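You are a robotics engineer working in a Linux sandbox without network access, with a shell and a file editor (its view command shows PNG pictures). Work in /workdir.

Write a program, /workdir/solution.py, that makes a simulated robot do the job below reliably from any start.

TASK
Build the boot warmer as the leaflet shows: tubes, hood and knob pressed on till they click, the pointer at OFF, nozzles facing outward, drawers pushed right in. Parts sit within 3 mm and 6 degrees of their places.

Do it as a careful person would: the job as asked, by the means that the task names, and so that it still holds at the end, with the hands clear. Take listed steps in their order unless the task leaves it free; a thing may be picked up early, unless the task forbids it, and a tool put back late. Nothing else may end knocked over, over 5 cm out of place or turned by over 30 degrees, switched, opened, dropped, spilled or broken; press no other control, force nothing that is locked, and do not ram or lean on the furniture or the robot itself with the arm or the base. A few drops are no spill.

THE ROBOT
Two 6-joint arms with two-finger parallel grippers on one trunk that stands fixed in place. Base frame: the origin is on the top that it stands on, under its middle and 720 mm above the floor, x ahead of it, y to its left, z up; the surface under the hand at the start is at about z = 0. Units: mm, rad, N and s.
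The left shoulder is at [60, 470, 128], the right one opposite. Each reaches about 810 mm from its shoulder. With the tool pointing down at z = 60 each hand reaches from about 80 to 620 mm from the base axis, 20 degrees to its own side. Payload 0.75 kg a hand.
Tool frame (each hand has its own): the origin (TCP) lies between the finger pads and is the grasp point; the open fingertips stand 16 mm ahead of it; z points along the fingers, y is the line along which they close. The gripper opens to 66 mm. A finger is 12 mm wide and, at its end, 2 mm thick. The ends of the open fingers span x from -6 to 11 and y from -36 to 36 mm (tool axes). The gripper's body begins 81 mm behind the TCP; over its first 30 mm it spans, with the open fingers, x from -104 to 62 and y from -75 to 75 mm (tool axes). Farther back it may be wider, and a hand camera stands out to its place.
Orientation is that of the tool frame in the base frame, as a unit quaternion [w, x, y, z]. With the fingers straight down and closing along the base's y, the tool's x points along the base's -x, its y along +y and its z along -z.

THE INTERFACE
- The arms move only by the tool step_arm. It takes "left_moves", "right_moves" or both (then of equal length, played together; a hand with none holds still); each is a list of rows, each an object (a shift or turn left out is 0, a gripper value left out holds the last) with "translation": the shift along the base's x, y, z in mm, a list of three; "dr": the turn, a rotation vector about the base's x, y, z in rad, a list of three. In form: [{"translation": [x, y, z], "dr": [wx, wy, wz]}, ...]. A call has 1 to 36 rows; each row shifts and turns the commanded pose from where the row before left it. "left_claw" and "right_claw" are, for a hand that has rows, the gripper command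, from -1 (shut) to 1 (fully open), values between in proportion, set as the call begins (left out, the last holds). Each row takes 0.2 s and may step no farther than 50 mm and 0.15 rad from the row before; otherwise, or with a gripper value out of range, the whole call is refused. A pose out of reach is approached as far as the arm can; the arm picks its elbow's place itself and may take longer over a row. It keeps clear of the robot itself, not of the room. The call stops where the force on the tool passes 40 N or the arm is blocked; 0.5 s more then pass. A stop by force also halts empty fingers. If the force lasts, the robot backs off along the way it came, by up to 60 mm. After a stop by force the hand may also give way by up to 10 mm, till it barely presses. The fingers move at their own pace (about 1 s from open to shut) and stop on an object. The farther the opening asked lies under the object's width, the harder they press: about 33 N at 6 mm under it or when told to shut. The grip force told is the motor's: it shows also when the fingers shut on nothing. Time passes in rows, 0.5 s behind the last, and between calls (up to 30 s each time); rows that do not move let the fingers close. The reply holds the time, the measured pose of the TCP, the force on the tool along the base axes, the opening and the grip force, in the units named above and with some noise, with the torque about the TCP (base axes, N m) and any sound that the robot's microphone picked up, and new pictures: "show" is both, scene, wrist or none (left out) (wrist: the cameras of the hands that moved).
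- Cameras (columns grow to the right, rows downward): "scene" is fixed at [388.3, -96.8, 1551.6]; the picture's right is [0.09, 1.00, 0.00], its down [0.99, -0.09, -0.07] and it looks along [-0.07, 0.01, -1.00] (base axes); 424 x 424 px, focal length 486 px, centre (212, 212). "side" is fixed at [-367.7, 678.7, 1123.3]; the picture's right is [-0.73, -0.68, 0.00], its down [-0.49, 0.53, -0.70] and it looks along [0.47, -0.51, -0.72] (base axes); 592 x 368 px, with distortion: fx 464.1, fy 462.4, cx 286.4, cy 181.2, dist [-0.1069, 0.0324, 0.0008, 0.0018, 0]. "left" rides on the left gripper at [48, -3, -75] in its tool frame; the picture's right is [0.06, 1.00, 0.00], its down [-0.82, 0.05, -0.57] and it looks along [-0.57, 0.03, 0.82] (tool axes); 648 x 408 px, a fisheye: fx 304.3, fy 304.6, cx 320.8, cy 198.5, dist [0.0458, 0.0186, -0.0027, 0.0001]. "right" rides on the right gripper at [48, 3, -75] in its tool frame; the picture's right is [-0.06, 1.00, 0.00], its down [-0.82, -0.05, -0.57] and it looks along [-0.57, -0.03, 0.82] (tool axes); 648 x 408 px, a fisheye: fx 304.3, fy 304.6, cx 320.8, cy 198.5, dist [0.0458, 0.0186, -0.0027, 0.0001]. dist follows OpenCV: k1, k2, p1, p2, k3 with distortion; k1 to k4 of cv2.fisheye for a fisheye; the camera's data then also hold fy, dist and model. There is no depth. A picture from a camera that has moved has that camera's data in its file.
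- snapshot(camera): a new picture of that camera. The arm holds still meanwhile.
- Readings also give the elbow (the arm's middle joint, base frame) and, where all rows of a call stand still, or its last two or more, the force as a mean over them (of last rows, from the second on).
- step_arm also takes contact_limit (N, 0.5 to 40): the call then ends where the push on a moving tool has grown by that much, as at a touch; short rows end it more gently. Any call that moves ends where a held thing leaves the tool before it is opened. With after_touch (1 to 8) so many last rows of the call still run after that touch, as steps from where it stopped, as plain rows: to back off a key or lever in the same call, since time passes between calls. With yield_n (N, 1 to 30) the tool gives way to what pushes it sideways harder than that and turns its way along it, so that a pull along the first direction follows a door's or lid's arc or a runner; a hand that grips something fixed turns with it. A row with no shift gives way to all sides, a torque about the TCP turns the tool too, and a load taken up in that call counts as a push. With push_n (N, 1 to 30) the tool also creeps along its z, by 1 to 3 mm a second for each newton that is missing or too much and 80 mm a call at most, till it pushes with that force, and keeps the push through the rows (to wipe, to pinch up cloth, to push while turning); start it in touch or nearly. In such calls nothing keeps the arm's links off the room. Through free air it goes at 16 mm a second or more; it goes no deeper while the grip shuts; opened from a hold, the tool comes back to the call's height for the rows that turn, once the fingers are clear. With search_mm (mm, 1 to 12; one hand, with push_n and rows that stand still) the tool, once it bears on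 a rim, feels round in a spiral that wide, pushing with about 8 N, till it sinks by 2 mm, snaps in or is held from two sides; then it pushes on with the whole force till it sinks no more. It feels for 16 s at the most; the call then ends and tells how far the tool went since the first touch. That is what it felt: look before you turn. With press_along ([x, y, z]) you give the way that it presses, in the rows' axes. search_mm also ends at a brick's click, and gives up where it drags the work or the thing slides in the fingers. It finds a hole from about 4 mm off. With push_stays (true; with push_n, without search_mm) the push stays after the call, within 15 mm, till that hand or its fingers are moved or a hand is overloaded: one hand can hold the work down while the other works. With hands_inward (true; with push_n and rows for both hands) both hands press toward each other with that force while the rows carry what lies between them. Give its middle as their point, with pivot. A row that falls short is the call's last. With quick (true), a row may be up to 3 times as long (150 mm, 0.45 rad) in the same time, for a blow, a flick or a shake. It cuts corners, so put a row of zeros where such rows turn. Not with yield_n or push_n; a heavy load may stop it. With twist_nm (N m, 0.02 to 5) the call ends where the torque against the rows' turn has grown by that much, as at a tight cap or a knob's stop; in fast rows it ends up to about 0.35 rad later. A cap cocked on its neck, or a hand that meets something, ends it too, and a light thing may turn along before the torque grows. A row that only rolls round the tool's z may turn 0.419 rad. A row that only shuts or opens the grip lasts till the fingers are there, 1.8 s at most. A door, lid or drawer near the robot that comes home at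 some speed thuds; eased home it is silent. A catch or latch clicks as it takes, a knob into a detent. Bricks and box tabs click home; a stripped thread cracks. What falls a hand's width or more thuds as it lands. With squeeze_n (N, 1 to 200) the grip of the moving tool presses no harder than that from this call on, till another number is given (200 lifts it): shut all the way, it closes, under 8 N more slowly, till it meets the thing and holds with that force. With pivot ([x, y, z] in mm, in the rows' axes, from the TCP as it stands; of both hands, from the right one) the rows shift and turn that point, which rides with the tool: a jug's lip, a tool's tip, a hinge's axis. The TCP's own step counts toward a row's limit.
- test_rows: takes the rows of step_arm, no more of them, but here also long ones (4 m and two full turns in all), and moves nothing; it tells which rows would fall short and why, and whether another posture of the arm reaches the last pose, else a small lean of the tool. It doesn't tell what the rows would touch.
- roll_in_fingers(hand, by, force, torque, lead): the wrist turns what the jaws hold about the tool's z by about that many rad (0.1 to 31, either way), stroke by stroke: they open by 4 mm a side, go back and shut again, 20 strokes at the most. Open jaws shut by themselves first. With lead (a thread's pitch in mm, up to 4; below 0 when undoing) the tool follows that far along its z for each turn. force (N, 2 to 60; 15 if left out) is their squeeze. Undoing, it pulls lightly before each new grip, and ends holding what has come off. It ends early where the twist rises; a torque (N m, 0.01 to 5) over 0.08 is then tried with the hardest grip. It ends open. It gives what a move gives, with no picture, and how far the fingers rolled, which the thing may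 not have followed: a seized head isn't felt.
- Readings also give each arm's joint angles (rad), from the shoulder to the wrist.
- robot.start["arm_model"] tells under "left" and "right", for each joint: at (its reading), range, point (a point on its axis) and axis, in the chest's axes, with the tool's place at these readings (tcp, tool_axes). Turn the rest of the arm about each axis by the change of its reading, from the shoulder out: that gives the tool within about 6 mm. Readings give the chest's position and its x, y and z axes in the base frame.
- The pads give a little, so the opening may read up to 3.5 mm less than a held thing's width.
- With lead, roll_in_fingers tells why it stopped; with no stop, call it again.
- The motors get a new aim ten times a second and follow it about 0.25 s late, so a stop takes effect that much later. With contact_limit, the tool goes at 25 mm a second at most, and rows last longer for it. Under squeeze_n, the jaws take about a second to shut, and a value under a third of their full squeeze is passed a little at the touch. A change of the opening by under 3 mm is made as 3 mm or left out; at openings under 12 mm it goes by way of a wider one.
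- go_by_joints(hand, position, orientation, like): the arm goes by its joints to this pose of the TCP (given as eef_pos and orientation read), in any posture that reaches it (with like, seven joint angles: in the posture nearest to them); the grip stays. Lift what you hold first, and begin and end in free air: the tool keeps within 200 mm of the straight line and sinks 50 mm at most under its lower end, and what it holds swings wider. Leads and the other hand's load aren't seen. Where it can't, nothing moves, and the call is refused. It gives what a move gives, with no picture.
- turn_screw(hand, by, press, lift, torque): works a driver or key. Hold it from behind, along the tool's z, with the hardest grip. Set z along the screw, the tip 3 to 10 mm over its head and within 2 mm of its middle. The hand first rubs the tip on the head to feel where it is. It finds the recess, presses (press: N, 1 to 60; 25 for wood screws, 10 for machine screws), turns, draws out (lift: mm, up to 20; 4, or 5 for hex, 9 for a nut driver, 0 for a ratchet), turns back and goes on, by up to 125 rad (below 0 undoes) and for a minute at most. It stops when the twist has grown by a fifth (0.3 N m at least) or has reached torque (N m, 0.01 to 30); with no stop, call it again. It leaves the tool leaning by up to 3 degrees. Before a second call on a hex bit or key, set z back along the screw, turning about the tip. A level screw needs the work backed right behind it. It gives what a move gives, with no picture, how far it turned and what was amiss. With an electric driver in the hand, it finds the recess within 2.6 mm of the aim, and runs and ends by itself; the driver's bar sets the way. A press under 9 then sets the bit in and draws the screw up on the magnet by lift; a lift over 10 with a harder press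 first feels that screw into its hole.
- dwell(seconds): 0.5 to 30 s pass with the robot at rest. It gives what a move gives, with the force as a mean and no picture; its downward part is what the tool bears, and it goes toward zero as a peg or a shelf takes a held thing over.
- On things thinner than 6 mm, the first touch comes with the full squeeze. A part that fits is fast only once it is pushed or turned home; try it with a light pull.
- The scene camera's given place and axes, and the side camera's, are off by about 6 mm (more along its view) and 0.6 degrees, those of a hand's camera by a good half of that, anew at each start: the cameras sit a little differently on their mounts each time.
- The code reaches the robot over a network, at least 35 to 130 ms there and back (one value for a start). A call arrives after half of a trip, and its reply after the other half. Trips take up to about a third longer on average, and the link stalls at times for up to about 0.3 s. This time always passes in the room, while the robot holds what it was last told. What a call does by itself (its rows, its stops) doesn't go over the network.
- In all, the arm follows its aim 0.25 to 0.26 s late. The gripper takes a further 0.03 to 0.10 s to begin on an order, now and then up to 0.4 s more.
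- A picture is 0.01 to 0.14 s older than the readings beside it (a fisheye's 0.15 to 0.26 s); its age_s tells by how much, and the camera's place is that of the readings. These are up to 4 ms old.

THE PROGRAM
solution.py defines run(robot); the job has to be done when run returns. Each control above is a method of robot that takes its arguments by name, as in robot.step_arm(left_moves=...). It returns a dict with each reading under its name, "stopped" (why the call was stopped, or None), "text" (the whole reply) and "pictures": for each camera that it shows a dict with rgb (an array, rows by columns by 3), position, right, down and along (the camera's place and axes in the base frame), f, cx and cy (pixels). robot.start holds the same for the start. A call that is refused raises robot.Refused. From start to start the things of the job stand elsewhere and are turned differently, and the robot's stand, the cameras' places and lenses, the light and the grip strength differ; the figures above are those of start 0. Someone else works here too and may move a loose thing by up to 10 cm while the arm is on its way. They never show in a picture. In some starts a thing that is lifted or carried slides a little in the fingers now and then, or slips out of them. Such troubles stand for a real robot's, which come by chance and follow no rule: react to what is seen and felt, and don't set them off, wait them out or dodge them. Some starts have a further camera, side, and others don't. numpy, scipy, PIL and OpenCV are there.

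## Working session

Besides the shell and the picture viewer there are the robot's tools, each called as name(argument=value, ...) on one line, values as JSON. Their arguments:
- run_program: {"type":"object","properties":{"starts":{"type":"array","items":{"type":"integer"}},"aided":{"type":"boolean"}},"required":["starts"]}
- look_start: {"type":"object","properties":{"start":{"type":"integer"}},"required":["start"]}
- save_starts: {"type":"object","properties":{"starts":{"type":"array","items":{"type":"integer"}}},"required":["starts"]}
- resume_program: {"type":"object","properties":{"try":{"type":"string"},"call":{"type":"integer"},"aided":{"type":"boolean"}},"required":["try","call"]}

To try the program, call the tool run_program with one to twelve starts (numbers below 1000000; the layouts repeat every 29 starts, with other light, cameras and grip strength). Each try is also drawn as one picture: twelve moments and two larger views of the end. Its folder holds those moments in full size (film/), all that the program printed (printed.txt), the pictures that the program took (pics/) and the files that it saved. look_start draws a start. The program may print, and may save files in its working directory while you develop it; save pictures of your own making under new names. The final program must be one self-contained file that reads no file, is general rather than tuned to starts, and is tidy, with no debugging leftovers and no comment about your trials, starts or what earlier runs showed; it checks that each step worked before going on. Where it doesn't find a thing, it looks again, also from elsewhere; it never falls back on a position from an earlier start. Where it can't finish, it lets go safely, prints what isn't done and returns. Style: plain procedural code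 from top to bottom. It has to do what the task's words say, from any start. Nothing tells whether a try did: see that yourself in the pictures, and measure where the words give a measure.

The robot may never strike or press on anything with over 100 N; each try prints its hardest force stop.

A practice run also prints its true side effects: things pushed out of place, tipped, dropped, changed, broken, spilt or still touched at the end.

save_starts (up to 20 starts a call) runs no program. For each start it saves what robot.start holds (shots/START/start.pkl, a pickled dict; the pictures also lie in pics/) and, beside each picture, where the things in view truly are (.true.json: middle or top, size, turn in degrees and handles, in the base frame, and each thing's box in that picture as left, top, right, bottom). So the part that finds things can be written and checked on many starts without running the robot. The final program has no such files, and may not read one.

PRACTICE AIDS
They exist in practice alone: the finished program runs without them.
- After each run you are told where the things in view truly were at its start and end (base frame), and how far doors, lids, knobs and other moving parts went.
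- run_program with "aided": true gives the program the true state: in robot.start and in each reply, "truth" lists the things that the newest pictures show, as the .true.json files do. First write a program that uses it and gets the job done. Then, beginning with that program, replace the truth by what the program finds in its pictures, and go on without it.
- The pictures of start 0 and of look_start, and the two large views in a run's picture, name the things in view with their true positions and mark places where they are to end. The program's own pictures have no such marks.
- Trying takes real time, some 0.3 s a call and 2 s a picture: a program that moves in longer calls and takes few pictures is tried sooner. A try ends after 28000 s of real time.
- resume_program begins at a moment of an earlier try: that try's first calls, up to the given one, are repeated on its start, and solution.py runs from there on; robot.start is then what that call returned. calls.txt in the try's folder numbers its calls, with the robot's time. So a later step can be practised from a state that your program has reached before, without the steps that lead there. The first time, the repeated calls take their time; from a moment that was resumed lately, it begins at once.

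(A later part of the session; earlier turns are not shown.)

run_program(starts=[121,123,111,126,127,128,129,130,131,132,133,134], aided=true)

```text
start 121: the program ran to its end; ended at 1260 s after 659 calls; force stops 0; side effects: none; picture: runs/032_start121/film.png
truly, at the start (base frame, mm): orange nozzle middle [439.0, 190.0, 49.0], turned 0.0 degrees; orange nozzle middle [358.0, -216.0, 24.0], turned -87.0 degrees; orange nozzle middle [439.0, 270.0, 49.0], turned 0.0 degrees; orange nozzle middle [439.0, -320.0, 49.0], turned 0.0 degrees; white filter cartridge middle [486.0, 117.0, 31.0], turned -58.0 degrees; blue drip drawer middle [257.0, 203.0, 22.0], turned 0.0 degrees; white filter cartridge middle [134.0, -352.0, 22.0], turned 83.0 degrees; blue drip drawer middle [216.0, -249.0, 22.0], turned -143.0 degrees; long air tube middle [450.0, 360.0, 89.0], turned -90.0 degrees; long air tube middle [501.0, -469.0, 17.0], turned -7.0 degrees; short air tube middle [331.0, 292.0, 27.0], turned 14.0 degrees; short air tube middle [357.0, -502.0, 18.0], turned 33.0 degrees; grey filter hood middle [212.0, 359.0, 25.0], turned 160.0 degrees; red timer knob middle [306.0, -380.0, 18.0], turned -173.0 degrees; leaflet middle [619.0, -410.0, 133.0], turned -90.0 degrees; leaflet middle [619.0, 360.0, 133.0], turned -90.0 degrees
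truly, at the end (base frame, mm): orange nozzle middle [302.0, 86.0, 181.0], turned 93.0 degrees; orange nozzle middle [387.0, -137.0, 241.0], turned -92.0 degrees; orange nozzle middle [389.0, 86.0, 241.0], turned 92.0 degrees; orange nozzle middle [303.0, -137.0, 181.0], turned -91.0 degrees; white filter cartridge middle [349.0, -26.0, 81.0], turned -91.0 degrees; blue drip drawer middle [346.0, 84.0, 29.0], turned 90.0 degrees; white filter cartridge middle [386.0, -26.0, 81.0], turned -90.0 degrees; blue drip drawer middle [346.0, -135.0, 29.0], turned -90.0 degrees; long air tube middle [389.0, 69.0, 141.0], turned -26.0 degrees; long air tube middle [389.0, -121.0, 141.0], turned 59.0 degrees; short air tube middle [303.0, -120.0, 111.0], turned 110.0 degrees; short air tube middle [303.0, 70.0, 111.0], turned -145.0 degrees; grey filter hood middle [368.0, -26.0, 95.0], turned 89.0 degrees; red timer knob middle [300.0, -25.0, 88.0], turned -89.0 degrees; leaflet middle [619.0, -410.0, 133.0], turned -90.0 degrees; leaflet middle [619.0, 360.0, 133.0], turned -90.0 degrees

start 123: the program ran to its end; ended at 1568 s after 790 calls; force stops 0; side effects: none; picture: runs/032_start123/film.png
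truly, at the start (base frame, mm): orange nozzle middle [439.0, 189.0, 49.0], turned 0.0 degrees; orange nozzle middle [432.0, -184.0, 24.0], turned -114.0 degrees; orange nozzle middle [435.0, 233.0, 24.0], turned 39.0 degrees; orange nozzle middle [439.0, -320.0, 49.0], turned 0.0 degrees; white filter cartridge middle [312.0, 255.0, 31.0], turned -60.0 degrees; blue drip drawer middle [123.0, 66.0, 13.0], turned 60.0 degrees; white filter cartridge middle [325.0, -290.0, 31.0], turned 104.0 degrees; blue drip drawer middle [188.0, -183.0, 20.0], turned 158.0 degrees; long air tube middle [400.0, 311.0, 27.0], turned 48.0 degrees; long air tube middle [346.0, -402.0, 51.0], turned -101.0 degrees; short air tube middle [323.0, 361.0, 27.0], turned -37.0 degrees; short air tube middle [320.0, -440.0, 25.0], turned -167.0 degrees; grey filter hood middle [233.0, 374.0, 25.0], turned 41.0 degrees; red timer knob middle [282.0, -387.0, 18.0], turned -43.0 degrees; boot warmer base middle [345.0, -25.0, 49.0], turned -90.0 degrees; beige work board middle [345.0, -25.0, 14.0], turned -90.0 degrees
truly, at the end (base frame, mm): orange nozzle middle [302.0, 86.0, 181.0], turned 90.0 degrees; orange nozzle middle [388.0, -136.0, 241.0], turned -91.0 degrees; orange nozzle middle [388.0, 86.0, 241.0], turned 88.0 degrees; orange nozzle middle [302.0, -135.0, 181.0], turned -90.0 degrees; white filter cartridge middle [386.0, -25.0, 81.0], turned -90.0 degrees; blue drip drawer middle [346.0, 84.0, 29.0], turned 90.0 degrees; white filter cartridge middle [348.0, -25.0, 81.0], turned -90.0 degrees; blue drip drawer middle [345.0, -134.0, 29.0], turned -90.0 degrees; long air tube middle [388.0, 70.0, 141.0], turned 41.0 degrees; long air tube middle [388.0, -120.0, 141.0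], turned -153.0 degrees; short air tube middle [302.0, -120.0, 111.0], turned 170.0 degrees; short air tube middle [302.0, 70.0, 111.0], turned 130.0 degrees; grey filter hood middle [367.0, -25.0, 95.0], turned -90.0 degrees; red timer knob middle [299.0, -25.0, 88.0], turned -89.0 degrees; leaflet middle [619.0, -410.0, 133.0], turned -90.0 degrees; leaflet middle [619.0, 360.0, 133.0], turned -90.0 degrees
short tube: it is not where it was; trying again
nozzle: stopped in row 18 (left hand): the held thing left the tool; the commanded pose is now the measured one; trying again
nozzle: its place is not where it was; trying again

start 111: the program ran to its end; ended at 2330 s after 1186 calls; force stops 0; side effects: none; picture: runs/032_start111/film.png
truly, at the start (base frame, mm): orange nozzle middle [442.0, 135.0, 27.0], turned -52.0 degrees; orange nozzle middle [445.0, -187.0, 24.0], turned -32.0 degrees; orange nozzle middle [439.0, 270.0, 49.0], turned 0.0 degrees; orange nozzle middle [484.0, -354.0, 21.0], turned 78.0 degrees; white filter cartridge middle [376.0, 281.0, 31.0], turned -74.0 degrees; blue drip drawer middle [187.0, 172.0, 20.0], turned 74.0 degrees; white filter cartridge middle [266.0, -336.0, 31.0], turned -22.0 degrees; blue drip drawer middle [245.0, -239.0, 22.0], turned -90.0 degrees; long air tube middle [338.0, 415.0, 23.0], turned 142.0 degrees; long air tube middle [417.0, -456.0, 23.0], turned -168.0 degrees; short air tube middle [296.0, 416.0, 22.0], turned 136.0 degrees; short air tube middle [291.0, -477.0, 23.0], turned -20.0 degrees; grey filter hood middle [189.0, 374.0, 21.0], turned 174.0 degrees; red timer knob middle [192.0, -393.0, 15.0], turned 31.0 degrees; boot warmer base middle [345.0, -25.0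, 49.0], turned -90.0 degrees; beige work board middle [345.0, -25.0, 14.0], turned -90.0 degrees
truly, at the end (base frame, mm): orange nozzle middle [388.0, -134.0, 241.0], turned -91.0 degrees; orange nozzle middle [303.0, -134.0, 181.0], turned -90.0 degrees; orange nozzle middle [302.0, 87.0, 181.0], turned 89.0 degrees; orange nozzle middle [388.0, 86.0, 241.0], turned 91.0 degrees; white filter cartridge middle [387.0, -24.0, 81.0], turned -90.0 degrees; blue drip drawer middle [346.0, 85.0, 29.0], turned 90.0 degrees; white filter cartridge middle [349.0, -24.0, 81.0], turned -90.0 degrees; blue drip drawer middle [345.0, -134.0, 29.0], turned -91.0 degrees; long air tube middle [389.0, 71.0, 141.0], turned -163.0 degrees; long air tube middle [389.0, -119.0, 141.0], turned -88.0 degrees; short air tube middle [303.0, 71.0, 111.0], turned -150.0 degrees; short air tube middle [303.0, -119.0, 111.0], turned -124.0 degrees; grey filter hood middle [368.0, -24.0, 95.0], turned 90.0 degrees; red timer knob middle [300.0, -24.0, 88.0], turned -90.0 degrees; leaflet middle [619.0, 360.0, 133.0], turned -90.0 degrees; leaflet middle [620.0, -410.0, 133.0], turned -90.0 degrees
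drawer: it is not where it was; trying again
knob: it has slipped too far in the fingers; trying again
long tube: it does not go in; trying again
long tube: it does not go in; trying again
long tube: it is not where it was; trying again
long tube: it is not where it was; trying again
nozzle: stopped in row 6 (right hand): the held thing left the tool; the commanded pose is now the measured one; trying again
nozzle: stopped in row 1 (right hand): the held thing left the tool; the commanded pose is now the measured one; trying again

start 126: the program ran to its end; ended at 1411 s after 784 calls; force stops 0; side effects: none; picture: runs/032_start126/film.png
truly, at the start (base frame, mm): orange nozzle middle [511.0, 224.0, 21.0], turned 45.0 degrees; orange nozzle middle [450.0, -284.0, 26.0], turned 36.0 degrees; orange nozzle middle [439.0, 270.0, 49.0], turned 0.0 degrees; orange nozzle middle [419.0, -338.0, 33.0], turned 161.0 degrees; white filter cartridge middle [340.0, 240.0, 31.0], turned 64.0 degrees; blue drip drawer middle [163.0, 180.0, 18.0], turned 124.0 degrees; white filter cartridge middle [174.0, -277.0, 22.0], turned 25.0 degrees; blue drip drawer middle [305.0, -237.0, 22.0], turned -175.0 degrees; long air tube middle [357.0, 310.0, 26.0], turned -151.0 degrees; long air tube middle [408.0, -429.0, 26.0], turned -163.0 degrees; short air tube middle [290.0, 350.0, 27.0], turned -156.0 degrees; short air tube middle [332.0, -454.0, 23.0], turned -24.0 degrees; grey filter hood middle [202.0, 390.0, 22.0], turned 164.0 degrees; red timer knob middle [204.0, -391.0, 18.0], turned 142.0 degrees; boot warmer base middle [345.0, -25.0, 49.0], turned -90.0 degrees; beige work board middle [345.0, -25.0, 14.0], turned -90.0 degrees
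truly, at the end (base frame, mm): orange nozzle middle [388.0, -136.0, 241.0], turned -90.0 degrees; orange nozzle middle [389.0, 86.0, 241.0], turned 88.0 degrees; orange nozzle middle [302.0, 85.0, 181.0], turned 90.0 degrees; orange nozzle middle [303.0, -136.0, 181.0], turned -89.0 degrees; white filter cartridge middle [348.0, -24.0, 81.0], turned 90.0 degrees; blue drip drawer middle [346.0, 84.0, 29.0], turned 90.0 degrees; white filter cartridge middle [387.0, -24.0, 81.0], turned 90.0 degrees; blue drip drawer middle [345.0, -134.0, 29.0], turned -90.0 degrees; long air tube middle [388.0, 70.0, 141.0], turned 104.0 degrees; long air tube middle [388.0, -120.0, 141.0], turned 166.0 degrees; short air tube middle [302.0, 70.0, 111.0], turned 149.0 degrees; short air tube middle [302.0, -120.0, 111.0], turned 169.0 degrees; grey filter hood middle [367.0, -25.0, 95.0], turned 89.0 degrees; red timer knob middle [299.0, -25.0, 88.0], turned -90.0 degrees; leaflet middle [614.0, -391.0, 133.0], turned -91.0 degrees; leaflet middle [623.0, 358.0, 133.0], turned -89.0 degrees
long tube: it does not go in; trying again

start 127: the program ran to its end; ended at 1125 s after 622 calls; force stops 0; side effects: none; picture: runs/032_start127/film.png
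truly, at the start (base frame, mm): orange nozzle middle [499.0, 179.0, 20.0], turned 142.0 degrees; orange nozzle middle [481.0, -247.0, 21.0], turned -44.0 degrees; orange nozzle middle [436.0, 259.0, 24.0], turned -140.0 degrees; orange nozzle middle [486.0, -338.0, 20.0], turned -85.0 degrees; white filter cartridge middle [213.0, 243.0, 31.0], turned 149.0 degrees; blue drip drawer middle [249.0, 136.0, 22.0], turned 176.0 degrees; white filter cartridge middle [254.0, -474.0, 31.0], turned -138.0 degrees; blue drip drawer middle [220.0, -305.0, 22.0], turned 127.0 degrees; long air tube middle [450.0, 310.0, 89.0], turned -90.0 degrees; long air tube middle [450.0, -460.0, 89.0], turned -90.0 degrees; short air tube middle [375.0, 310.0, 59.0], turned -90.0 degrees; short air tube middle [373.0, -570.0, 18.0], turned 83.0 degrees; grey filter hood middle [270.0, 355.0, 23.0], turned 95.0 degrees; red timer knob middle [127.0, -333.0, 9.0], turned -41.0 degrees; boot warmer base middle [345.0, -75.0, 49.0], turned -90.0 degrees; beige work board middle [345.0, -75.0, 14.0], turned -90.0 degrees
truly, at the end (base frame, mm): orange nozzle middle [302.0, 35.0, 181.0], turned 91.0 degrees; orange nozzle middle [388.0, -186.0, 241.0], turned -90.0 degrees; orange nozzle middle [388.0, 36.0, 241.0], turned 90.0 degrees; orange nozzle middle [301.0, -186.0, 181.0], turned -91.0 degrees; white filter cartridge middle [386.0, -75.0, 81.0], turned -90.0 degrees; blue drip drawer middle [345.0, 34.0, 29.0], turned 90.0 degrees; white filter cartridge middle [349.0, -75.0, 81.0], turned 90.0 degrees; blue drip drawer middle [346.0, -184.0, 29.0], turned -90.0 degrees; long air tube middle [388.0, 20.0, 141.0], turned -113.0 degrees; long air tube middle [388.0, -170.0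, 141.0], turned -150.0 degrees; short air tube middle [302.0, 20.0, 111.0], turned -107.0 degrees; short air tube middle [302.0, -170.0, 111.0], turned -50.0 degrees; grey filter hood middle [367.0, -75.0, 95.0], turned 90.0 degrees; red timer knob middle [299.0, -75.0, 88.0], turned -90.0 degrees; leaflet middle [619.0, -460.0, 133.0], turned -90.0 degrees; leaflet middle [621.0, 310.0, 133.0], turned -89.0 degrees

start 128: the program ran to its end; ended at 1371 s after 737 calls; force stops 0; side effects: none; picture: runs/032_start128/film.png
truly, at the start (base frame, mm): orange nozzle middle [444.0, 133.0, 24.0], turned -48.0 degrees; orange nozzle middle [439.0, -240.0, 49.0], turned 0.0 degrees; orange nozzle middle [394.0, 221.0, 24.0], turned 156.0 degrees; orange nozzle middle [486.0, -354.0, 40.0], turned -11.0 degrees; white filter cartridge middle [336.0, 304.0, 31.0], turned -131.0 degrees; blue drip drawer middle [142.0, -24.0, 13.0], turned 63.0 degrees; white filter cartridge middle [270.0, -369.0, 31.0], turned 67.0 degrees; blue drip drawer middle [196.0, -250.0, 22.0], turned 64.0 degrees; long air tube middle [419.0, 380.0, 25.0], turned -14.0 degrees; long air tube middle [491.0, -434.0, 24.0], turned -17.0 degrees; short air tube middle [277.0, 511.0, 18.0], turned 120.0 degrees; short air tube middle [344.0, -501.0, 18.0], turned -177.0 degrees; grey filter hood middle [182.0, 267.0, 22.0], turned -152.0 degrees; red timer knob middle [193.0, -378.0, 15.0], turned -93.0 degrees; leaflet middle [619.0, 360.0, 133.0], turned -90.0 degrees; leaflet middle [619.0, -410.0, 133.0], turned -90.0 degrees
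truly, at the end (base frame, mm): orange nozzle middle [388.0, 86.0, 241.0], turned 90.0 degrees; orange nozzle middle [303.0, -136.0, 181.0], turned -89.0 degrees; orange nozzle middle [388.0, -136.0, 241.0], turned -91.0 degrees; orange nozzle middle [302.0, 86.0, 181.0], turned 91.0 degrees; white filter cartridge middle [386.0, -25.0, 81.0], turned -90.0 degrees; blue drip drawer middle [346.0, 85.0, 29.0], turned 90.0 degrees; white filter cartridge middle [349.0, -25.0, 81.0], turned 90.0 degrees; blue drip drawer middle [346.0, -134.0, 29.0], turned -90.0 degrees; long air tube middle [388.0, 70.0, 141.0], turned 17.0 degrees; long air tube middle [388.0, -120.0, 141.0], turned -168.0 degrees; short air tube middle [302.0, 70.0, 111.0], turned -118.0 degrees; short air tube middle [302.0, -120.0, 111.0], turned -165.0 degrees; grey filter hood middle [367.0, -25.0, 95.0], turned 90.0 degrees; red timer knob middle [299.0, -25.0, 88.0], turned -90.0 degrees; leaflet middle [619.0, -410.0, 133.0], turned -90.0 degrees; leaflet middle [619.0, 360.0, 133.0], turned -90.0 degrees
knob: it is not where it was; trying again
long tube: its place is not where it was; trying again

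start 129: the program ran to its end; ended at 2336 s after 950 calls; force stops 1, the hardest at 43 N; side effects: none; picture: runs/032_start129/film.png
truly, at the start (base frame, mm): orange nozzle middle [439.0, 190.0, 49.0], turned 0.0 degrees; orange nozzle middle [505.0, -123.0, 17.0], turned 142.0 degrees; orange nozzle middle [446.0, 290.0, 24.0], turned -152.0 degrees; orange nozzle middle [500.0, -311.0, 20.0], turned 134.0 degrees; white filter cartridge middle [278.0, 226.0, 31.0], turned 99.0 degrees; blue drip drawer middle [201.0, 108.0, 22.0], turned -75.0 degrees; white filter cartridge middle [350.0, -284.0, 31.0], turned -179.0 degrees; blue drip drawer middle [219.0, -217.0, 22.0], turned -163.0 degrees; long air tube middle [400.0, 396.0, 24.0], turned 175.0 degrees; long air tube middle [458.0, -463.0, 22.0], turned -70.0 degrees; short air tube middle [334.0, 350.0, 27.0], turned 171.0 degrees; short air tube middle [311.0, -462.0, 24.0], turned -156.0 degrees; grey filter hood middle [185.0, 321.0, 22.0], turned 5.0 degrees; red timer knob middle [240.0, -370.0, 18.0], turned -125.0 degrees; boot warmer base middle [345.0, -25.0, 49.0], turned -90.0 degrees; beige work board middle [345.0, -25.0, 14.0], turned -90.0 degrees
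truly, at the end (base frame, mm): orange nozzle middle [288.0, 123.0, 181.0], turned 90.0 degrees; orange nozzle middle [288.0, -98.0, 181.0], turned -90.0 degrees; orange nozzle middle [373.0, 122.0, 241.0], turned 92.0 degrees; orange nozzle middle [354.0, -74.0, 241.0], turned 152.0 degrees; white filter cartridge middle [372.0, 12.0, 81.0], turned 90.0 degrees; blue drip drawer middle [332.0, 123.0, 29.0], turned 90.0 degrees; white filter cartridge middle [334.0, 12.0, 81.0], turned 90.0 degrees; blue drip drawer middle [331.0, -97.0, 29.0], turned -90.0 degrees; long air tube middle [374.0, 107.0, 141.0], turned 65.0 degrees; long air tube middle [374.0, -83.0, 141.0], turned 122.0 degrees; short air tube middle [288.0, -83.0, 111.0], turned 127.0 degrees; short air tube middle [288.0, 107.0, 111.0], turned 14.0 degrees; grey filter hood middle [353.0, 12.0, 95.0], turned -90.0 degrees; red timer knob middle [285.0, 12.0, 88.0], turned -91.0 degrees; leaflet middle [630.0, -392.0, 133.0], turned -90.0 degrees; leaflet middle [619.0, 360.0, 133.0], turned -90.0 degrees
nozzle: it does not go in; trying again
the nozzle could not be fitted
not done: a nozzle is not fitted

start 130: the program ran to its end; ended at 1243 s after 648 calls; force stops 0; side effects: none; picture: runs/032_start130/film.png
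truly, at the start (base frame, mm): orange nozzle middle [453.0, 187.0, 30.0], turned 161.0 degrees; orange nozzle middle [337.0, -169.0, 24.0], turned 46.0 degrees; orange nozzle middle [486.0, 314.0, 25.0], turned -18.0 degrees; orange nozzle middle [439.0, -270.0, 49.0], turned 0.0 degrees; white filter cartridge middle [380.0, 290.0, 31.0], turned -81.0 degrees; blue drip drawer middle [175.0, 221.0, 18.0], turned -90.0 degrees; white filter cartridge middle [237.0, -308.0, 31.0], turned -82.0 degrees; blue drip drawer middle [259.0, -177.0, 22.0], turned 140.0 degrees; long air tube middle [450.0, 410.0, 89.0], turned -90.0 degrees; long air tube middle [463.0, -414.0, 22.0], turned -64.0 degrees; short air tube middle [336.0, 344.0, 27.0], turned -66.0 degrees; short air tube middle [293.0, -416.0, 22.0], turned -11.0 degrees; grey filter hood middle [266.0, 425.0, 25.0], turned -99.0 degrees; red timer knob middle [150.0, -213.0, 9.0], turned 43.0 degrees; boot warmer base middle [345.0, 25.0, 49.0], turned -90.0 degrees; beige work board middle [345.0, 25.0, 14.0], turned -90.0 degrees
truly, at the end (base frame, mm): orange nozzle middle [388.0, 137.0, 241.0], turned 90.0 degrees; orange nozzle middle [303.0, 136.0, 181.0], turned 89.0 degrees; orange nozzle middle [388.0, -85.0, 241.0], turned -89.0 degrees; orange nozzle middle [303.0, -84.0, 181.0], turned -91.0 degrees; white filter cartridge middle [349.0, 26.0, 81.0], turned 90.0 degrees; blue drip drawer middle [346.0, 135.0, 29.0], turned 90.0 degrees; white filter cartridge middle [386.0, 26.0, 81.0], turned 91.0 degrees; blue drip drawer middle [346.0, -83.0, 29.0], turned -90.0 degrees; long air tube middle [389.0, 121.0, 141.0], turned -91.0 degrees; long air tube middle [388.0, -69.0, 141.0], turned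 137.0 degrees; short air tube middle [302.0, -69.0, 111.0], turned 119.0 degrees; short air tube middle [303.0, 121.0, 111.0], turned -134.0 degrees; grey filter hood middle [367.0, 26.0, 95.0], turned 90.0 degrees; red timer knob middle [299.0, 26.0, 88.0], turned -89.0 degrees; leaflet middle [619.0, 410.0, 133.0], turned -90.0 degrees; leaflet middle [619.0, -360.0, 133.0], turned -90.0 degrees

start 131: the program ran to its end; ended at 1249 s after 676 calls; force stops 0; side effects: none; picture: runs/032_start131/film.png
truly, at the start (base frame, mm): orange nozzle middle [439.0, 240.0, 49.0], turned 0.0 degrees; orange nozzle middle [379.0, -156.0, 24.0], turned -4.0 degrees; orange nozzle middle [388.0, 290.0, 24.0], turned -80.0 degrees; orange nozzle middle [500.0, -287.0, 21.0], turned 138.0 degrees; white filter cartridge middle [330.0, 357.0, 31.0], turned 1.0 degrees; blue drip drawer middle [190.0, 229.0, 20.0], turned 114.0 degrees; white filter cartridge middle [228.0, -441.0, 22.0], turned 118.0 degrees; blue drip drawer middle [196.0, -165.0, 22.0], turned -99.0 degrees; long air tube middle [453.0, 482.0, 17.0], turned 59.0 degrees; long air tube middle [425.0, -398.0, 25.0], turned -103.0 degrees; short air tube middle [311.0, 451.0, 24.0], turned 9.0 degrees; short air tube middle [292.0, -348.0, 27.0], turned 105.0 degrees; grey filter hood middle [240.0, 375.0, 25.0], turned 0.0 degrees; red timer knob middle [212.0, -306.0, 18.0], turned -3.0 degrees; boot warmer base middle [345.0, 25.0, 49.0], turned -90.0 degrees; beige work board middle [345.0, 25.0, 14.0], turned -90.0 degrees
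truly, at the end (base frame, mm): orange nozzle middle [302.0, 135.0, 181.0], turned 89.0 degrees; orange nozzle middle [388.0, -85.0, 241.0], turned -89.0 degrees; orange nozzle middle [302.0, -86.0, 181.0], turned -91.0 degrees; orange nozzle middle [387.0, 136.0, 241.0], turned 93.0 degrees; white filter cartridge middle [348.0, 25.0, 81.0], turned -90.0 degrees; blue drip drawer middle [346.0, 134.0, 29.0], turned 90.0 degrees; white filter cartridge middle [386.0, 25.0, 81.0], turned -90.0 degrees; blue drip drawer middle [346.0, -84.0, 29.0], turned -90.0 degrees; long air tube middle [388.0, 120.0, 141.0], turned 156.0 degrees; long air tube middle [388.0, -70.0, 141.0], turned -175.0 degrees; short air tube middle [302.0, 120.0, 111.0], turned 82.0 degrees; short air tube middle [302.0, -70.0, 111.0], turned -40.0 degrees; grey filter hood middle [367.0, 25.0, 95.0], turned -90.0 degrees; red timer knob middle [299.0, 25.0, 88.0], turned -89.0 degrees; leaflet middle [619.0, 410.0, 133.0], turned -90.0 degrees; leaflet middle [618.0, -333.0, 133.0], turned -92.0 degrees
drawer: it is not where it was; trying again

start 132: the program ran to its end; ended at 1156 s after 602 calls; force stops 0; side effects: none; picture: runs/032_start132/film.png
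truly, at the start (base frame, mm): orange nozzle middle [503.0, 147.0, 21.0], turned -132.0 degrees; orange nozzle middle [486.0, -229.0, 20.0], turned -94.0 degrees; orange nozzle middle [439.0, 270.0, 49.0], turned 0.0 degrees; orange nozzle middle [485.0, -359.0, 21.0], turned 19.0 degrees; white filter cartridge middle [526.0, 84.0, 10.0], turned 33.0 degrees; blue drip drawer middle [220.0, 205.0, 22.0], turned -114.0 degrees; white filter cartridge middle [238.0, -422.0, 31.0], turned 166.0 degrees; blue drip drawer middle [254.0, -238.0, 22.0], turned -172.0 degrees; long air tube middle [396.0, 494.0, 17.0], turned -4.0 degrees; long air tube middle [450.0, -410.0, 89.0], turned -90.0 degrees; short air tube middle [323.0, 336.0, 27.0], turned -38.0 degrees; short air tube middle [343.0, -487.0, 18.0], turned -123.0 degrees; grey filter hood middle [196.0, 338.0, 24.0], turned -41.0 degrees; red timer knob middle [156.0, -343.0, 9.0], turned 106.0 degrees; boot warmer base middle [345.0, -25.0, 49.0], turned -90.0 degrees; beige work board middle [345.0, -25.0, 14.0], turned -90.0 degrees
truly, at the end (base frame, mm): orange nozzle middle [303.0, -136.0, 181.0], turned -89.0 degrees; orange nozzle middle [388.0, -136.0, 241.0], turned -90.0 degrees; orange nozzle middle [302.0, 85.0, 181.0], turned 90.0 degrees; orange nozzle middle [388.0, 86.0, 241.0], turned 92.0 degrees; white filter cartridge middle [386.0, -25.0, 81.0], turned 89.0 degrees; blue drip drawer middle [346.0, 84.0, 29.0], turned 90.0 degrees; white filter cartridge middle [348.0, -25.0, 81.0], turned -90.0 degrees; blue drip drawer middle [346.0, -134.0, 29.0], turned -90.0 degrees; long air tube middle [388.0, 70.0, 141.0], turned -126.0 degrees; long air tube middle [388.0, -120.0, 141.0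], turned 150.0 degrees; short air tube middle [302.0, 70.0, 111.0], turned 147.0 degrees; short air tube middle [302.0, -120.0, 111.0], turned 167.0 degrees; grey filter hood middle [367.0, -25.0, 95.0], turned -90.0 degrees; red timer knob middle [299.0, -25.0, 88.0], turned -90.0 degrees; leaflet middle [619.0, 360.0, 133.0], turned -90.0 degrees; leaflet middle [619.0, -410.0, 133.0], turned -90.0 degrees

start 133: the program ran to its end; ended at 1251 s after 657 calls; force stops 0; side effects: none; picture: runs/032_start133/film.png
truly, at the start (base frame, mm): orange nozzle middle [389.0, 240.0, 49.0], turned 0.0 degrees; orange nozzle middle [322.0, -183.0, 24.0], turned 39.0 degrees; orange nozzle middle [436.0, 306.0, 21.0], turned 13.0 degrees; orange nozzle middle [406.0, -278.0, 26.0], turned -85.0 degrees; white filter cartridge middle [134.0, 341.0, 27.0], turned 154.0 degrees; blue drip drawer middle [190.0, 263.0, 22.0], turned 127.0 degrees; white filter cartridge middle [88.0, -330.0, 22.0], turned -39.0 degrees; blue drip drawer middle [140.0, -150.0, 21.0], turned -154.0 degrees; long air tube middle [400.0, 410.0, 89.0], turned -90.0 degrees; long air tube middle [400.0, -360.0, 89.0], turned -90.0 degrees; short air tube middle [309.0, 461.0, 23.0], turned 103.0 degrees; short air tube middle [272.0, -365.0, 27.0], turned 23.0 degrees; grey filter hood middle [231.0, 435.0, 25.0], turned 160.0 degrees; red timer knob middle [229.0, -297.0, 18.0], turned 61.0 degrees; boot warmer base middle [295.0, 25.0, 49.0], turned -90.0 degrees; beige work board middle [295.0, 25.0, 14.0], turned -90.0 degrees
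truly, at the end (base frame, mm): orange nozzle middle [253.0, 136.0, 181.0], turned 91.0 degrees; orange nozzle middle [339.0, -85.0, 241.0], turned -90.0 degrees; orange nozzle middle [252.0, -86.0, 181.0], turned -91.0 degrees; orange nozzle middle [339.0, 136.0, 241.0], turned 92.0 degrees; white filter cartridge middle [298.0, 25.0, 81.0], turned 89.0 degrees; blue drip drawer middle [296.0, 135.0, 29.0], turned 90.0 degrees; white filter cartridge middle [337.0, 25.0, 81.0], turned 90.0 degrees; blue drip drawer middle [296.0, -85.0, 29.0], turned -90.0 degrees; long air tube middle [339.0, 120.0, 141.0], turned 171.0 degrees; long air tube middle [338.0, -70.0, 141.0], turned -118.0 degrees; short air tube middle [253.0, 120.0, 111.0], turned 62.0 degrees; short air tube middle [252.0, -70.0, 111.0], turned 171.0 degrees; grey filter hood middle [317.0, 25.0, 95.0], turned 89.0 degrees; red timer knob middle [249.0, 25.0, 88.0], turned -90.0 degrees; leaflet middle [569.0, -360.0, 133.0], turned -90.0 degrees; leaflet middle [569.0, 410.0, 133.0], turned -90.0 degrees
knob: it is not where it was; trying again

start 134: the program ran to its end; ended at 1365 s after 707 calls; force stops 0; side effects: none; picture: runs/032_start134/film.png
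truly, at the start (base frame, mm): orange nozzle middle [439.0, 140.0, 49.0], turned 0.0 degrees; orange nozzle middle [357.0, -363.0, 30.0], turned 176.0 degrees; orange nozzle middle [439.0, 220.0, 49.0], turned 0.0 degrees; orange nozzle middle [410.0, -414.0, 24.0], turned 113.0 degrees; white filter cartridge middle [355.0, 375.0, 10.0], turned 1.0 degrees; blue drip drawer middle [295.0, 155.0, 22.0], turned -4.0 degrees; white filter cartridge middle [396.0, -539.0, 22.0], turned -66.0 degrees; blue drip drawer middle [188.0, -279.0, 20.0], turned 38.0 degrees; long air tube middle [450.0, 310.0, 89.0], turned -90.0 degrees; long air tube middle [475.0, -493.0, 25.0], turned -180.0 degrees; short air tube middle [349.0, 252.0, 27.0], turned -150.0 degrees; short air tube middle [342.0, -472.0, 26.0], turned -5.0 degrees; grey filter hood middle [236.0, 349.0, 23.0], turned 77.0 degrees; red timer knob middle [240.0, -420.0, 18.0], turned -125.0 degrees; boot warmer base middle [345.0, -75.0, 49.0], turned -90.0 degrees; leaflet middle [619.0, 310.0, 133.0], turned -90.0 degrees
truly, at the end (base frame, mm): orange nozzle middle [301.0, -186.0, 181.0], turned -92.0 degrees; orange nozzle middle [389.0, 36.0, 241.0], turned 90.0 degrees; orange nozzle middle [302.0, 36.0, 181.0], turned 90.0 degrees; orange nozzle middle [389.0, -186.0, 241.0], turned -91.0 degrees; white filter cartridge middle [386.0, -75.0, 81.0], turned -90.0 degrees; blue drip drawer middle [345.0, 34.0, 29.0], turned 90.0 degrees; white filter cartridge middle [348.0, -75.0, 81.0], turned 90.0 degrees; blue drip drawer middle [346.0, -184.0, 29.0], turned -90.0 degrees; long air tube middle [388.0, 20.0, 141.0], turned -90.0 degrees; long air tube middle [388.0, -170.0, 141.0], turned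 169.0 degrees; short air tube middle [302.0, -170.0, 111.0], turned 175.0 degrees; short air tube middle [302.0, 20.0, 111.0], turned -162.0 degrees; grey filter hood middle [367.0, -75.0, 95.0], turned -90.0 degrees; red timer knob middle [299.0, -75.0, 88.0], turned -90.0 degrees; leaflet middle [619.0, -460.0, 133.0], turned -90.0 degrees; leaflet middle [619.0, 310.0, 133.0], turned -90.0 degrees
drawer: it is not where it was; trying again
```

```bash
cd /workdir; grep -n "^==\|!!\|#[0-9]* stop\|heard" runs/032_start129/out.txt | grep -v snap | cut -c1-170 | tail -22; awk '/^== #/{n=substr($2,2)+0} n>=590' runs/032_start129/out.txt | grep -v "feed\|spot" | cut -c1-140 | head -120
```

```text
143:== #82 t=280 cartridge right cost 2.8 grip 23 from [   5.4 -259.4   31.5] to flat [-188.   44.    0.]
186:== #112 t=329 drawer right cost 0.1 grip 1 from [-126.  -191.8   21.6] to seat [   0.2 -108.8   17.2]
285:== #169 t=400 cartridge right cost 0.6 grip 25 from [-186.3   49.    21.9] to seat [ 3.2 -0.1 59. ]
320:   #192 stopped in row 1 (right hand): it sank and bears again, or is held from two sides; the commanded pose is now the measured one ['the right tool went since the 
335:== #201 t=446 cartridge left cost 1.2 grip 113 from [-67.3 251.3  31.1] to seat [40.8 -0.  59. ]
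387:== #231 t=495 hood left cost 0.5 grip 48 from [-160.5  346.5   22.3] to seat [21.7  0.2 79. ]
451:== #273 t=552 knob right cost 0.5 grip 335 from [-104.6 -345.4   17.7] to seat [-46.1  -0.1  79.5]
506:== #307 t=602 long tube left cost 0.9 grip 103 from [ 55.5 421.6  24.7] to seat [43.3 94.9 79. ]
557:== #339 t=648 long tube right cost 1.3 grip 40 from [ 113.4 -437.7   22.8] to seat [ 42.9 -95.7  79. ]
603:== #366 t=693 short tube right cost 1.0 grip 40 from [ -33.9 -437.6   23.8] to seat [-43.   94.6  79. ]
637:   #388 stopped in row 1 (right hand): it sank and bears again, or is held from two sides; the commanded pose is now the measured one ['the right tool went since the 
659:== #401 t=756 short tube left cost 1.1 grip 6 from [-11.  375.1  27.4] to seat [-43.  -95.3  79. ]
713:== #435 t=811 nozzle left cost 0.1 grip 4 from [ 93.2 215.2  49.3] to seat [-43.   95.1 159.7]
760:== #463 t=860 nozzle left cost 3.8 grip 494 from [100.3 315.   24.1] to seat [ 42.9  95.3 219.7]
814:== #497 t=916 nozzle right cost 10.6 grip 481 from [ 155.7 -286.3   20.4] to flat [ -33.7 -233.    32.9]
852:== #523 t=968 nozzle right cost 2.9 grip 722 from [ -15.7 -253.4   31.5] to seat [-43.8 -94.4 159.7]
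999:!! TROUBLE #607 it does not go in
1162:   #705 stopped in row 1 (right hand): it sank and bears again, or is held from two sides; the commanded pose is now the measured one ['the right tool went since the
1234:== #757 t=1556 nozzle right cost 12.1 grip 487 from [159.4 -98.5  18.1] to flat [ -43.  -257.7   32.9]
1273:== #783 t=1613 nozzle right cost 3.0 grip 469 from [ -17.3 -242.2   31. ] to seat [-43.  -93.8 159.7]
1406:   #887 stopped in row 22 (right hand): the force on the tool passed its limit at 43 N (the readings are from after the stop); the commanded pose is now the measured
1489:!! GAVE UP Traceback (most recent call last):
== #757 t=1556 nozzle right cost 12.1 grip 487 from [159.4 -98.5  18.1] to flat [ -43.  -257.7   32.9]
   #758 None ['head pan, tilt: [-0.065, 0.958]']
   #759 None ['head pan, tilt: [-0.065, 0.958]']
   seen 0.68 [-0.5  0.4 -0.4  0.1 -0.1  0. ] err[-0.5 -0.6  1.2] yaw 142/142 tilt 101/101
   #760 None ['head pan, tilt: [-0.065, 0.958]']
   #761 None ['head pan, tilt: [-0.065, 0.958]']
   seen 0.59 [-0.1 -0.6 -0.3 -0.2  0.   0.1] err[-0.7 -0.6  1.2] yaw 142/142 tilt 100/101
   #762 None ['head pan, tilt: [-0.065, 0.958]']
   #763 None ['head pan, tilt: [-0.065, 0.958]']
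   #764 None ['head pan, tilt: [-0.065, 0.958]']
   #765 None ['head pan, tilt: [-0.065, 0.958]']
   #766 None ['head pan, tilt: [-0.065, 0.958]']
   #767 None ['head pan, tilt: [-0.065, 0.958]']
   at [ 0.   0.1 -0.   0.6 -0.2 -0.3] [-1.9 -2.1 -0.1]
   #768 None ['head pan, tilt: [-0.065, 0.958]']
   shut 30.8 32.7 [-3.6 -3.4 -0.6]
   #769 None ['head pan, tilt: [-0.065, 0.958]']
   #770 None ['head pan, tilt: [-0.065, 0.958]']
   #771 None ['head pan, tilt: [-0.065, 0.958]']
   #772 None ['head pan, tilt: [-0.065, 0.958]']
   held 0.56 286 [-0.3  0.1  0.4  0.1  0.2  0.2] open 30.8 err[-0.2 -0.2  0.8] yaw 142/141 tilt 100/100
   #773 None ['head pan, tilt: [-0.065, 0.958]']
   held 0.55 338 [ 1.   0.8 -0.3 -0.   0.1  0.3] open 30.8 err[-0.6 -0.   0.2] yaw 76/75 tilt 114/114
   #774 None ['head pan, tilt: [-0.065, 0.958]']
   held 0.54 337 [ 0.3 -0.3 -0.1  0.   0.  -0.2] open 30.8 err[ 0.  -0.5  0.2] yaw 75/74 tilt 114/114
   #775 None ['head pan, tilt: [-0.065, 0.958]']
   mouth [0. 0.] [ 0.2 -0.1  5.6] [0.  0.1 2.1]
   #776 None ['head pan, tilt: [-0.065, 0.958]']
   #777 None ['head pan, tilt: [-0.065, 0.958]']
   #778 None ['head pan, tilt: [-0.065, 0.958]']
   #779 None ['head pan, tilt: [-0.065, 0.958]']
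   #780 None ['head pan, tilt: [-0.065, 0.958]']
   #781 None ['head pan, tilt: [-0.065, 0.958]']
   #782 None ['head pan, tilt: [-0.065, 0.958]']
   #783 None ['head pan, tilt: [-0.065, 0.958]']
   left 0.56 err[-0.3 -0.2  1. ] yaw 75/73 tilt 115/115
== #783 t=1613 nozzle right cost 3.0 grip 469 from [ -17.3 -242.2   31. ] to seat [-43.  -93.8 159.7]
   #784 None ['head pan, tilt: [-0.065, 0.958]']
   seen 0.57 [ 1.4 -0.8 -0.2  0.2  0.6  1.3] err[-0.1  0.4  2.3] yaw 75/73 tilt 114/115
   #785 None ['head pan, tilt: [-0.065, 0.958]']
   #786 None ['head pan, tilt: [-0.065, 0.958]']
   seen 0.53 [-0.2  0.5 -0.3 -0.  -0.  -0.7] err[-0.1  0.4  1.7] yaw 74/73 tilt 114/115
   #787 None ['head pan, tilt: [-0.065, 0.958]']
   #788 None ['head pan, tilt: [-0.065, 0.958]']
   #789 None ['head pan, tilt: [-0.065, 0.958]']
   #790 None ['head pan, tilt: [-0.065, 0.958]']
   #791 None ['head pan, tilt: [-0.065, 0.958]']
   at [-0.2  0.2  0.3  0.3  0.4 -0.3] [-0.6 -1.1  1.2]
   #792 None ['head pan, tilt: [-0.065, 0.958]']
   shut 31.5 32.7 [2.  2.  8.8]
   #793 None ['head pan, tilt: [-0.065, 0.958]']
   #794 None ['head pan, tilt: [-0.065, 0.958]']
   #795 None ['head pan, tilt: [-0.065, 0.958]']
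   #796 None ['head pan, tilt: [-0.065, 0.958]']
   held 0.57 304 [-0.2  0.6  0.3 -0.   0.8  0.2] open 31.5 err[-0.6  0.7  0.9] yaw 73/73 tilt 115/115
   #797 None ['head pan, tilt: [-0.065, 0.958]']
   #798 None ['head pan, tilt: [-0.065, 0.958]']
   held 0.18 -43 [-0.2 -0.1  0.1  0.  -0.1  0. ] open 31.5 err[ 0.3 -1.  -0.9] yaw -88/-88 tilt 3/2
   support 0.63 552 [ 0.  -0.2 -0.2 -0.4 -0.7 -0.2] 2
   #799 None ['head pan, tilt: [-0.065, 0.958]']
   held 0.18 -47 [-0.3 -0.2  0.1 -0.  -0.1  0.1] open 31.5 err[-0.4 -1.2 -0.5] yaw -90/-90 tilt 1/1
   support 0.61 1323 [-0.  -0.3 -0.1 -0.4 -0.9 -0.2] 2
   #800 None ['head pan, tilt: [-0.065, 0.958]']
   #801 None ['head pan, tilt: [-0.065, 0.958]']
   #802 None ['head pan, tilt: [-0.065, 0.958]']
   #803 None ['head pan, tilt: [-0.065, 0.958]']
   mouth [0. 0.] [ 0.1  0.3 21.7] [-2.7 -0.5  0.4]
   #804 None ['head pan, tilt: [-0.065, 0.958]']
   #805 None ['head pan, tilt: [-0.065, 0.958]']
   #806 None ['head pan, tilt: [-0.065, 0.958]']
   #807 None ['head pan, tilt: [-0.065, 0.958]']
   #808 None ['head pan, tilt: [-0.065, 0.958]']
   #809 None ['head pan, tilt: [-0.065, 0.958]']
   #810 None ['head pan, tilt: [-0.065, 0.958]']
      eased [ 0.3  0.6 -0.6] [-0.1  0.4 -0.5] [-1. -0. -0.]
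   #811 None ['head pan, tilt: [-0.065, 0.958]']
   #812 None ['head pan, tilt: [-0.065, 0.958]']
   #813 None ['head pan, tilt: [-0.065, 0.958]']
   #814 None ['head pan, tilt: [-0.065, 0.958]']
   support 0.69 1452 [ 0.  -0.1  0.  -0.  -1.  -0.3] 2
   placed nozzle 0.42 [-0.4  0.7  0.3 -0.9 -0.3 -0.2] err[-0.  -1.1 -0.2] yaw -90/-90 tilt 1/0
   #815 None ['head pan, tilt: [-0.065, 0.958]']
   #816 None ['head pan, tilt: [-0.065, 0.958]']
   #817 None ['head pan, tilt: [-0.065, 0.958]']
   #818 None ['head pan, tilt: [-0.065, 0.958]']
   #819 None ['head pan, tilt: [-0.065, 0.958]']
   #820 None ['head pan, tilt: [-0.065, 0.958]']
   #821 None ['head pan, tilt: [-0.065, 0.958]']
   #822 None ['head pan, tilt: [-0.065, 0.958]']
   #823 None ['head pan, tilt: [-0.065, 0.958]']
   #824 None ['head pan, tilt: [-0.065, 0.958]']
   #825 None ['head pan, tilt: [-0.065, 0.958]']
   #826 None ['head pan, tilt: [-0.065, 0.958]']
   #827 None ['head pan, tilt: [-0.065, 0.958]']
   #828 None ['head pan, tilt: [-0.065, 0.958]']
   support 0.67 1602 [ 0.1 -0.5 -0.1 -0.1  0.3  1.1] 2
   support 0.75 6432 [-0.1 -0.1 -0.1 -0.   0.  -0.1] 2
   #829 None ['head pan, tilt: [-0.065, 0.958]']
   #830 None ['head pan, tilt: [-0.065, 0.958]']
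   #831 None ['head pan, tilt: [-0.065, 0.958]']
   #832 None ['head pan, tilt: [-0.065, 0.958]']
   #833 None ['head pan, tilt: [-0.065, 0.958]']
   #834 None ['head pan, tilt: [-0.065, 0.958]']
   #835 None ['head pan, tilt: [-0.065, 0.958]']
   #836 None ['head pan, tilt: [-0.065, 0.958]']
   #837 None ['head pan, tilt: [-0.065, 0.958]']
   #838 None ['head pan, tilt: [-0.065, 0.958]']
   #839 None ['head pan, tilt: [-0.065, 0.958]']
   #840 None ['head pan, tilt: [-0.065, 0.958]']
   #841 None ['head pan, tilt: [-0.065, 0.958]']
   #842 None ['head pan, tilt: [-0.065, 0.958]']
   support 0.37 2553 [ 0.   0.1 -0.  -0.6  0.7  0.7] 2
   support 0.66 7887 [-0.   0.1  0.   0.4  0.3 -0.1] 2
   #843 None ['head pan, tilt: [-0.065, 0.958]']
   #844 None ['head pan, tilt: [-0.065, 0.958]']
   #845 None ['head pan, tilt: [-0.065, 0.958]']
   #846 None ['head pan, tilt: [-0.065, 0.958]']
   #847 None ['head pan, tilt: [-0.065, 0.958]']
   #848 None ['head pan, tilt: [-0.065, 0.958]']
   #849 None ['head pan, tilt: [-0.065, 0.958]']
```

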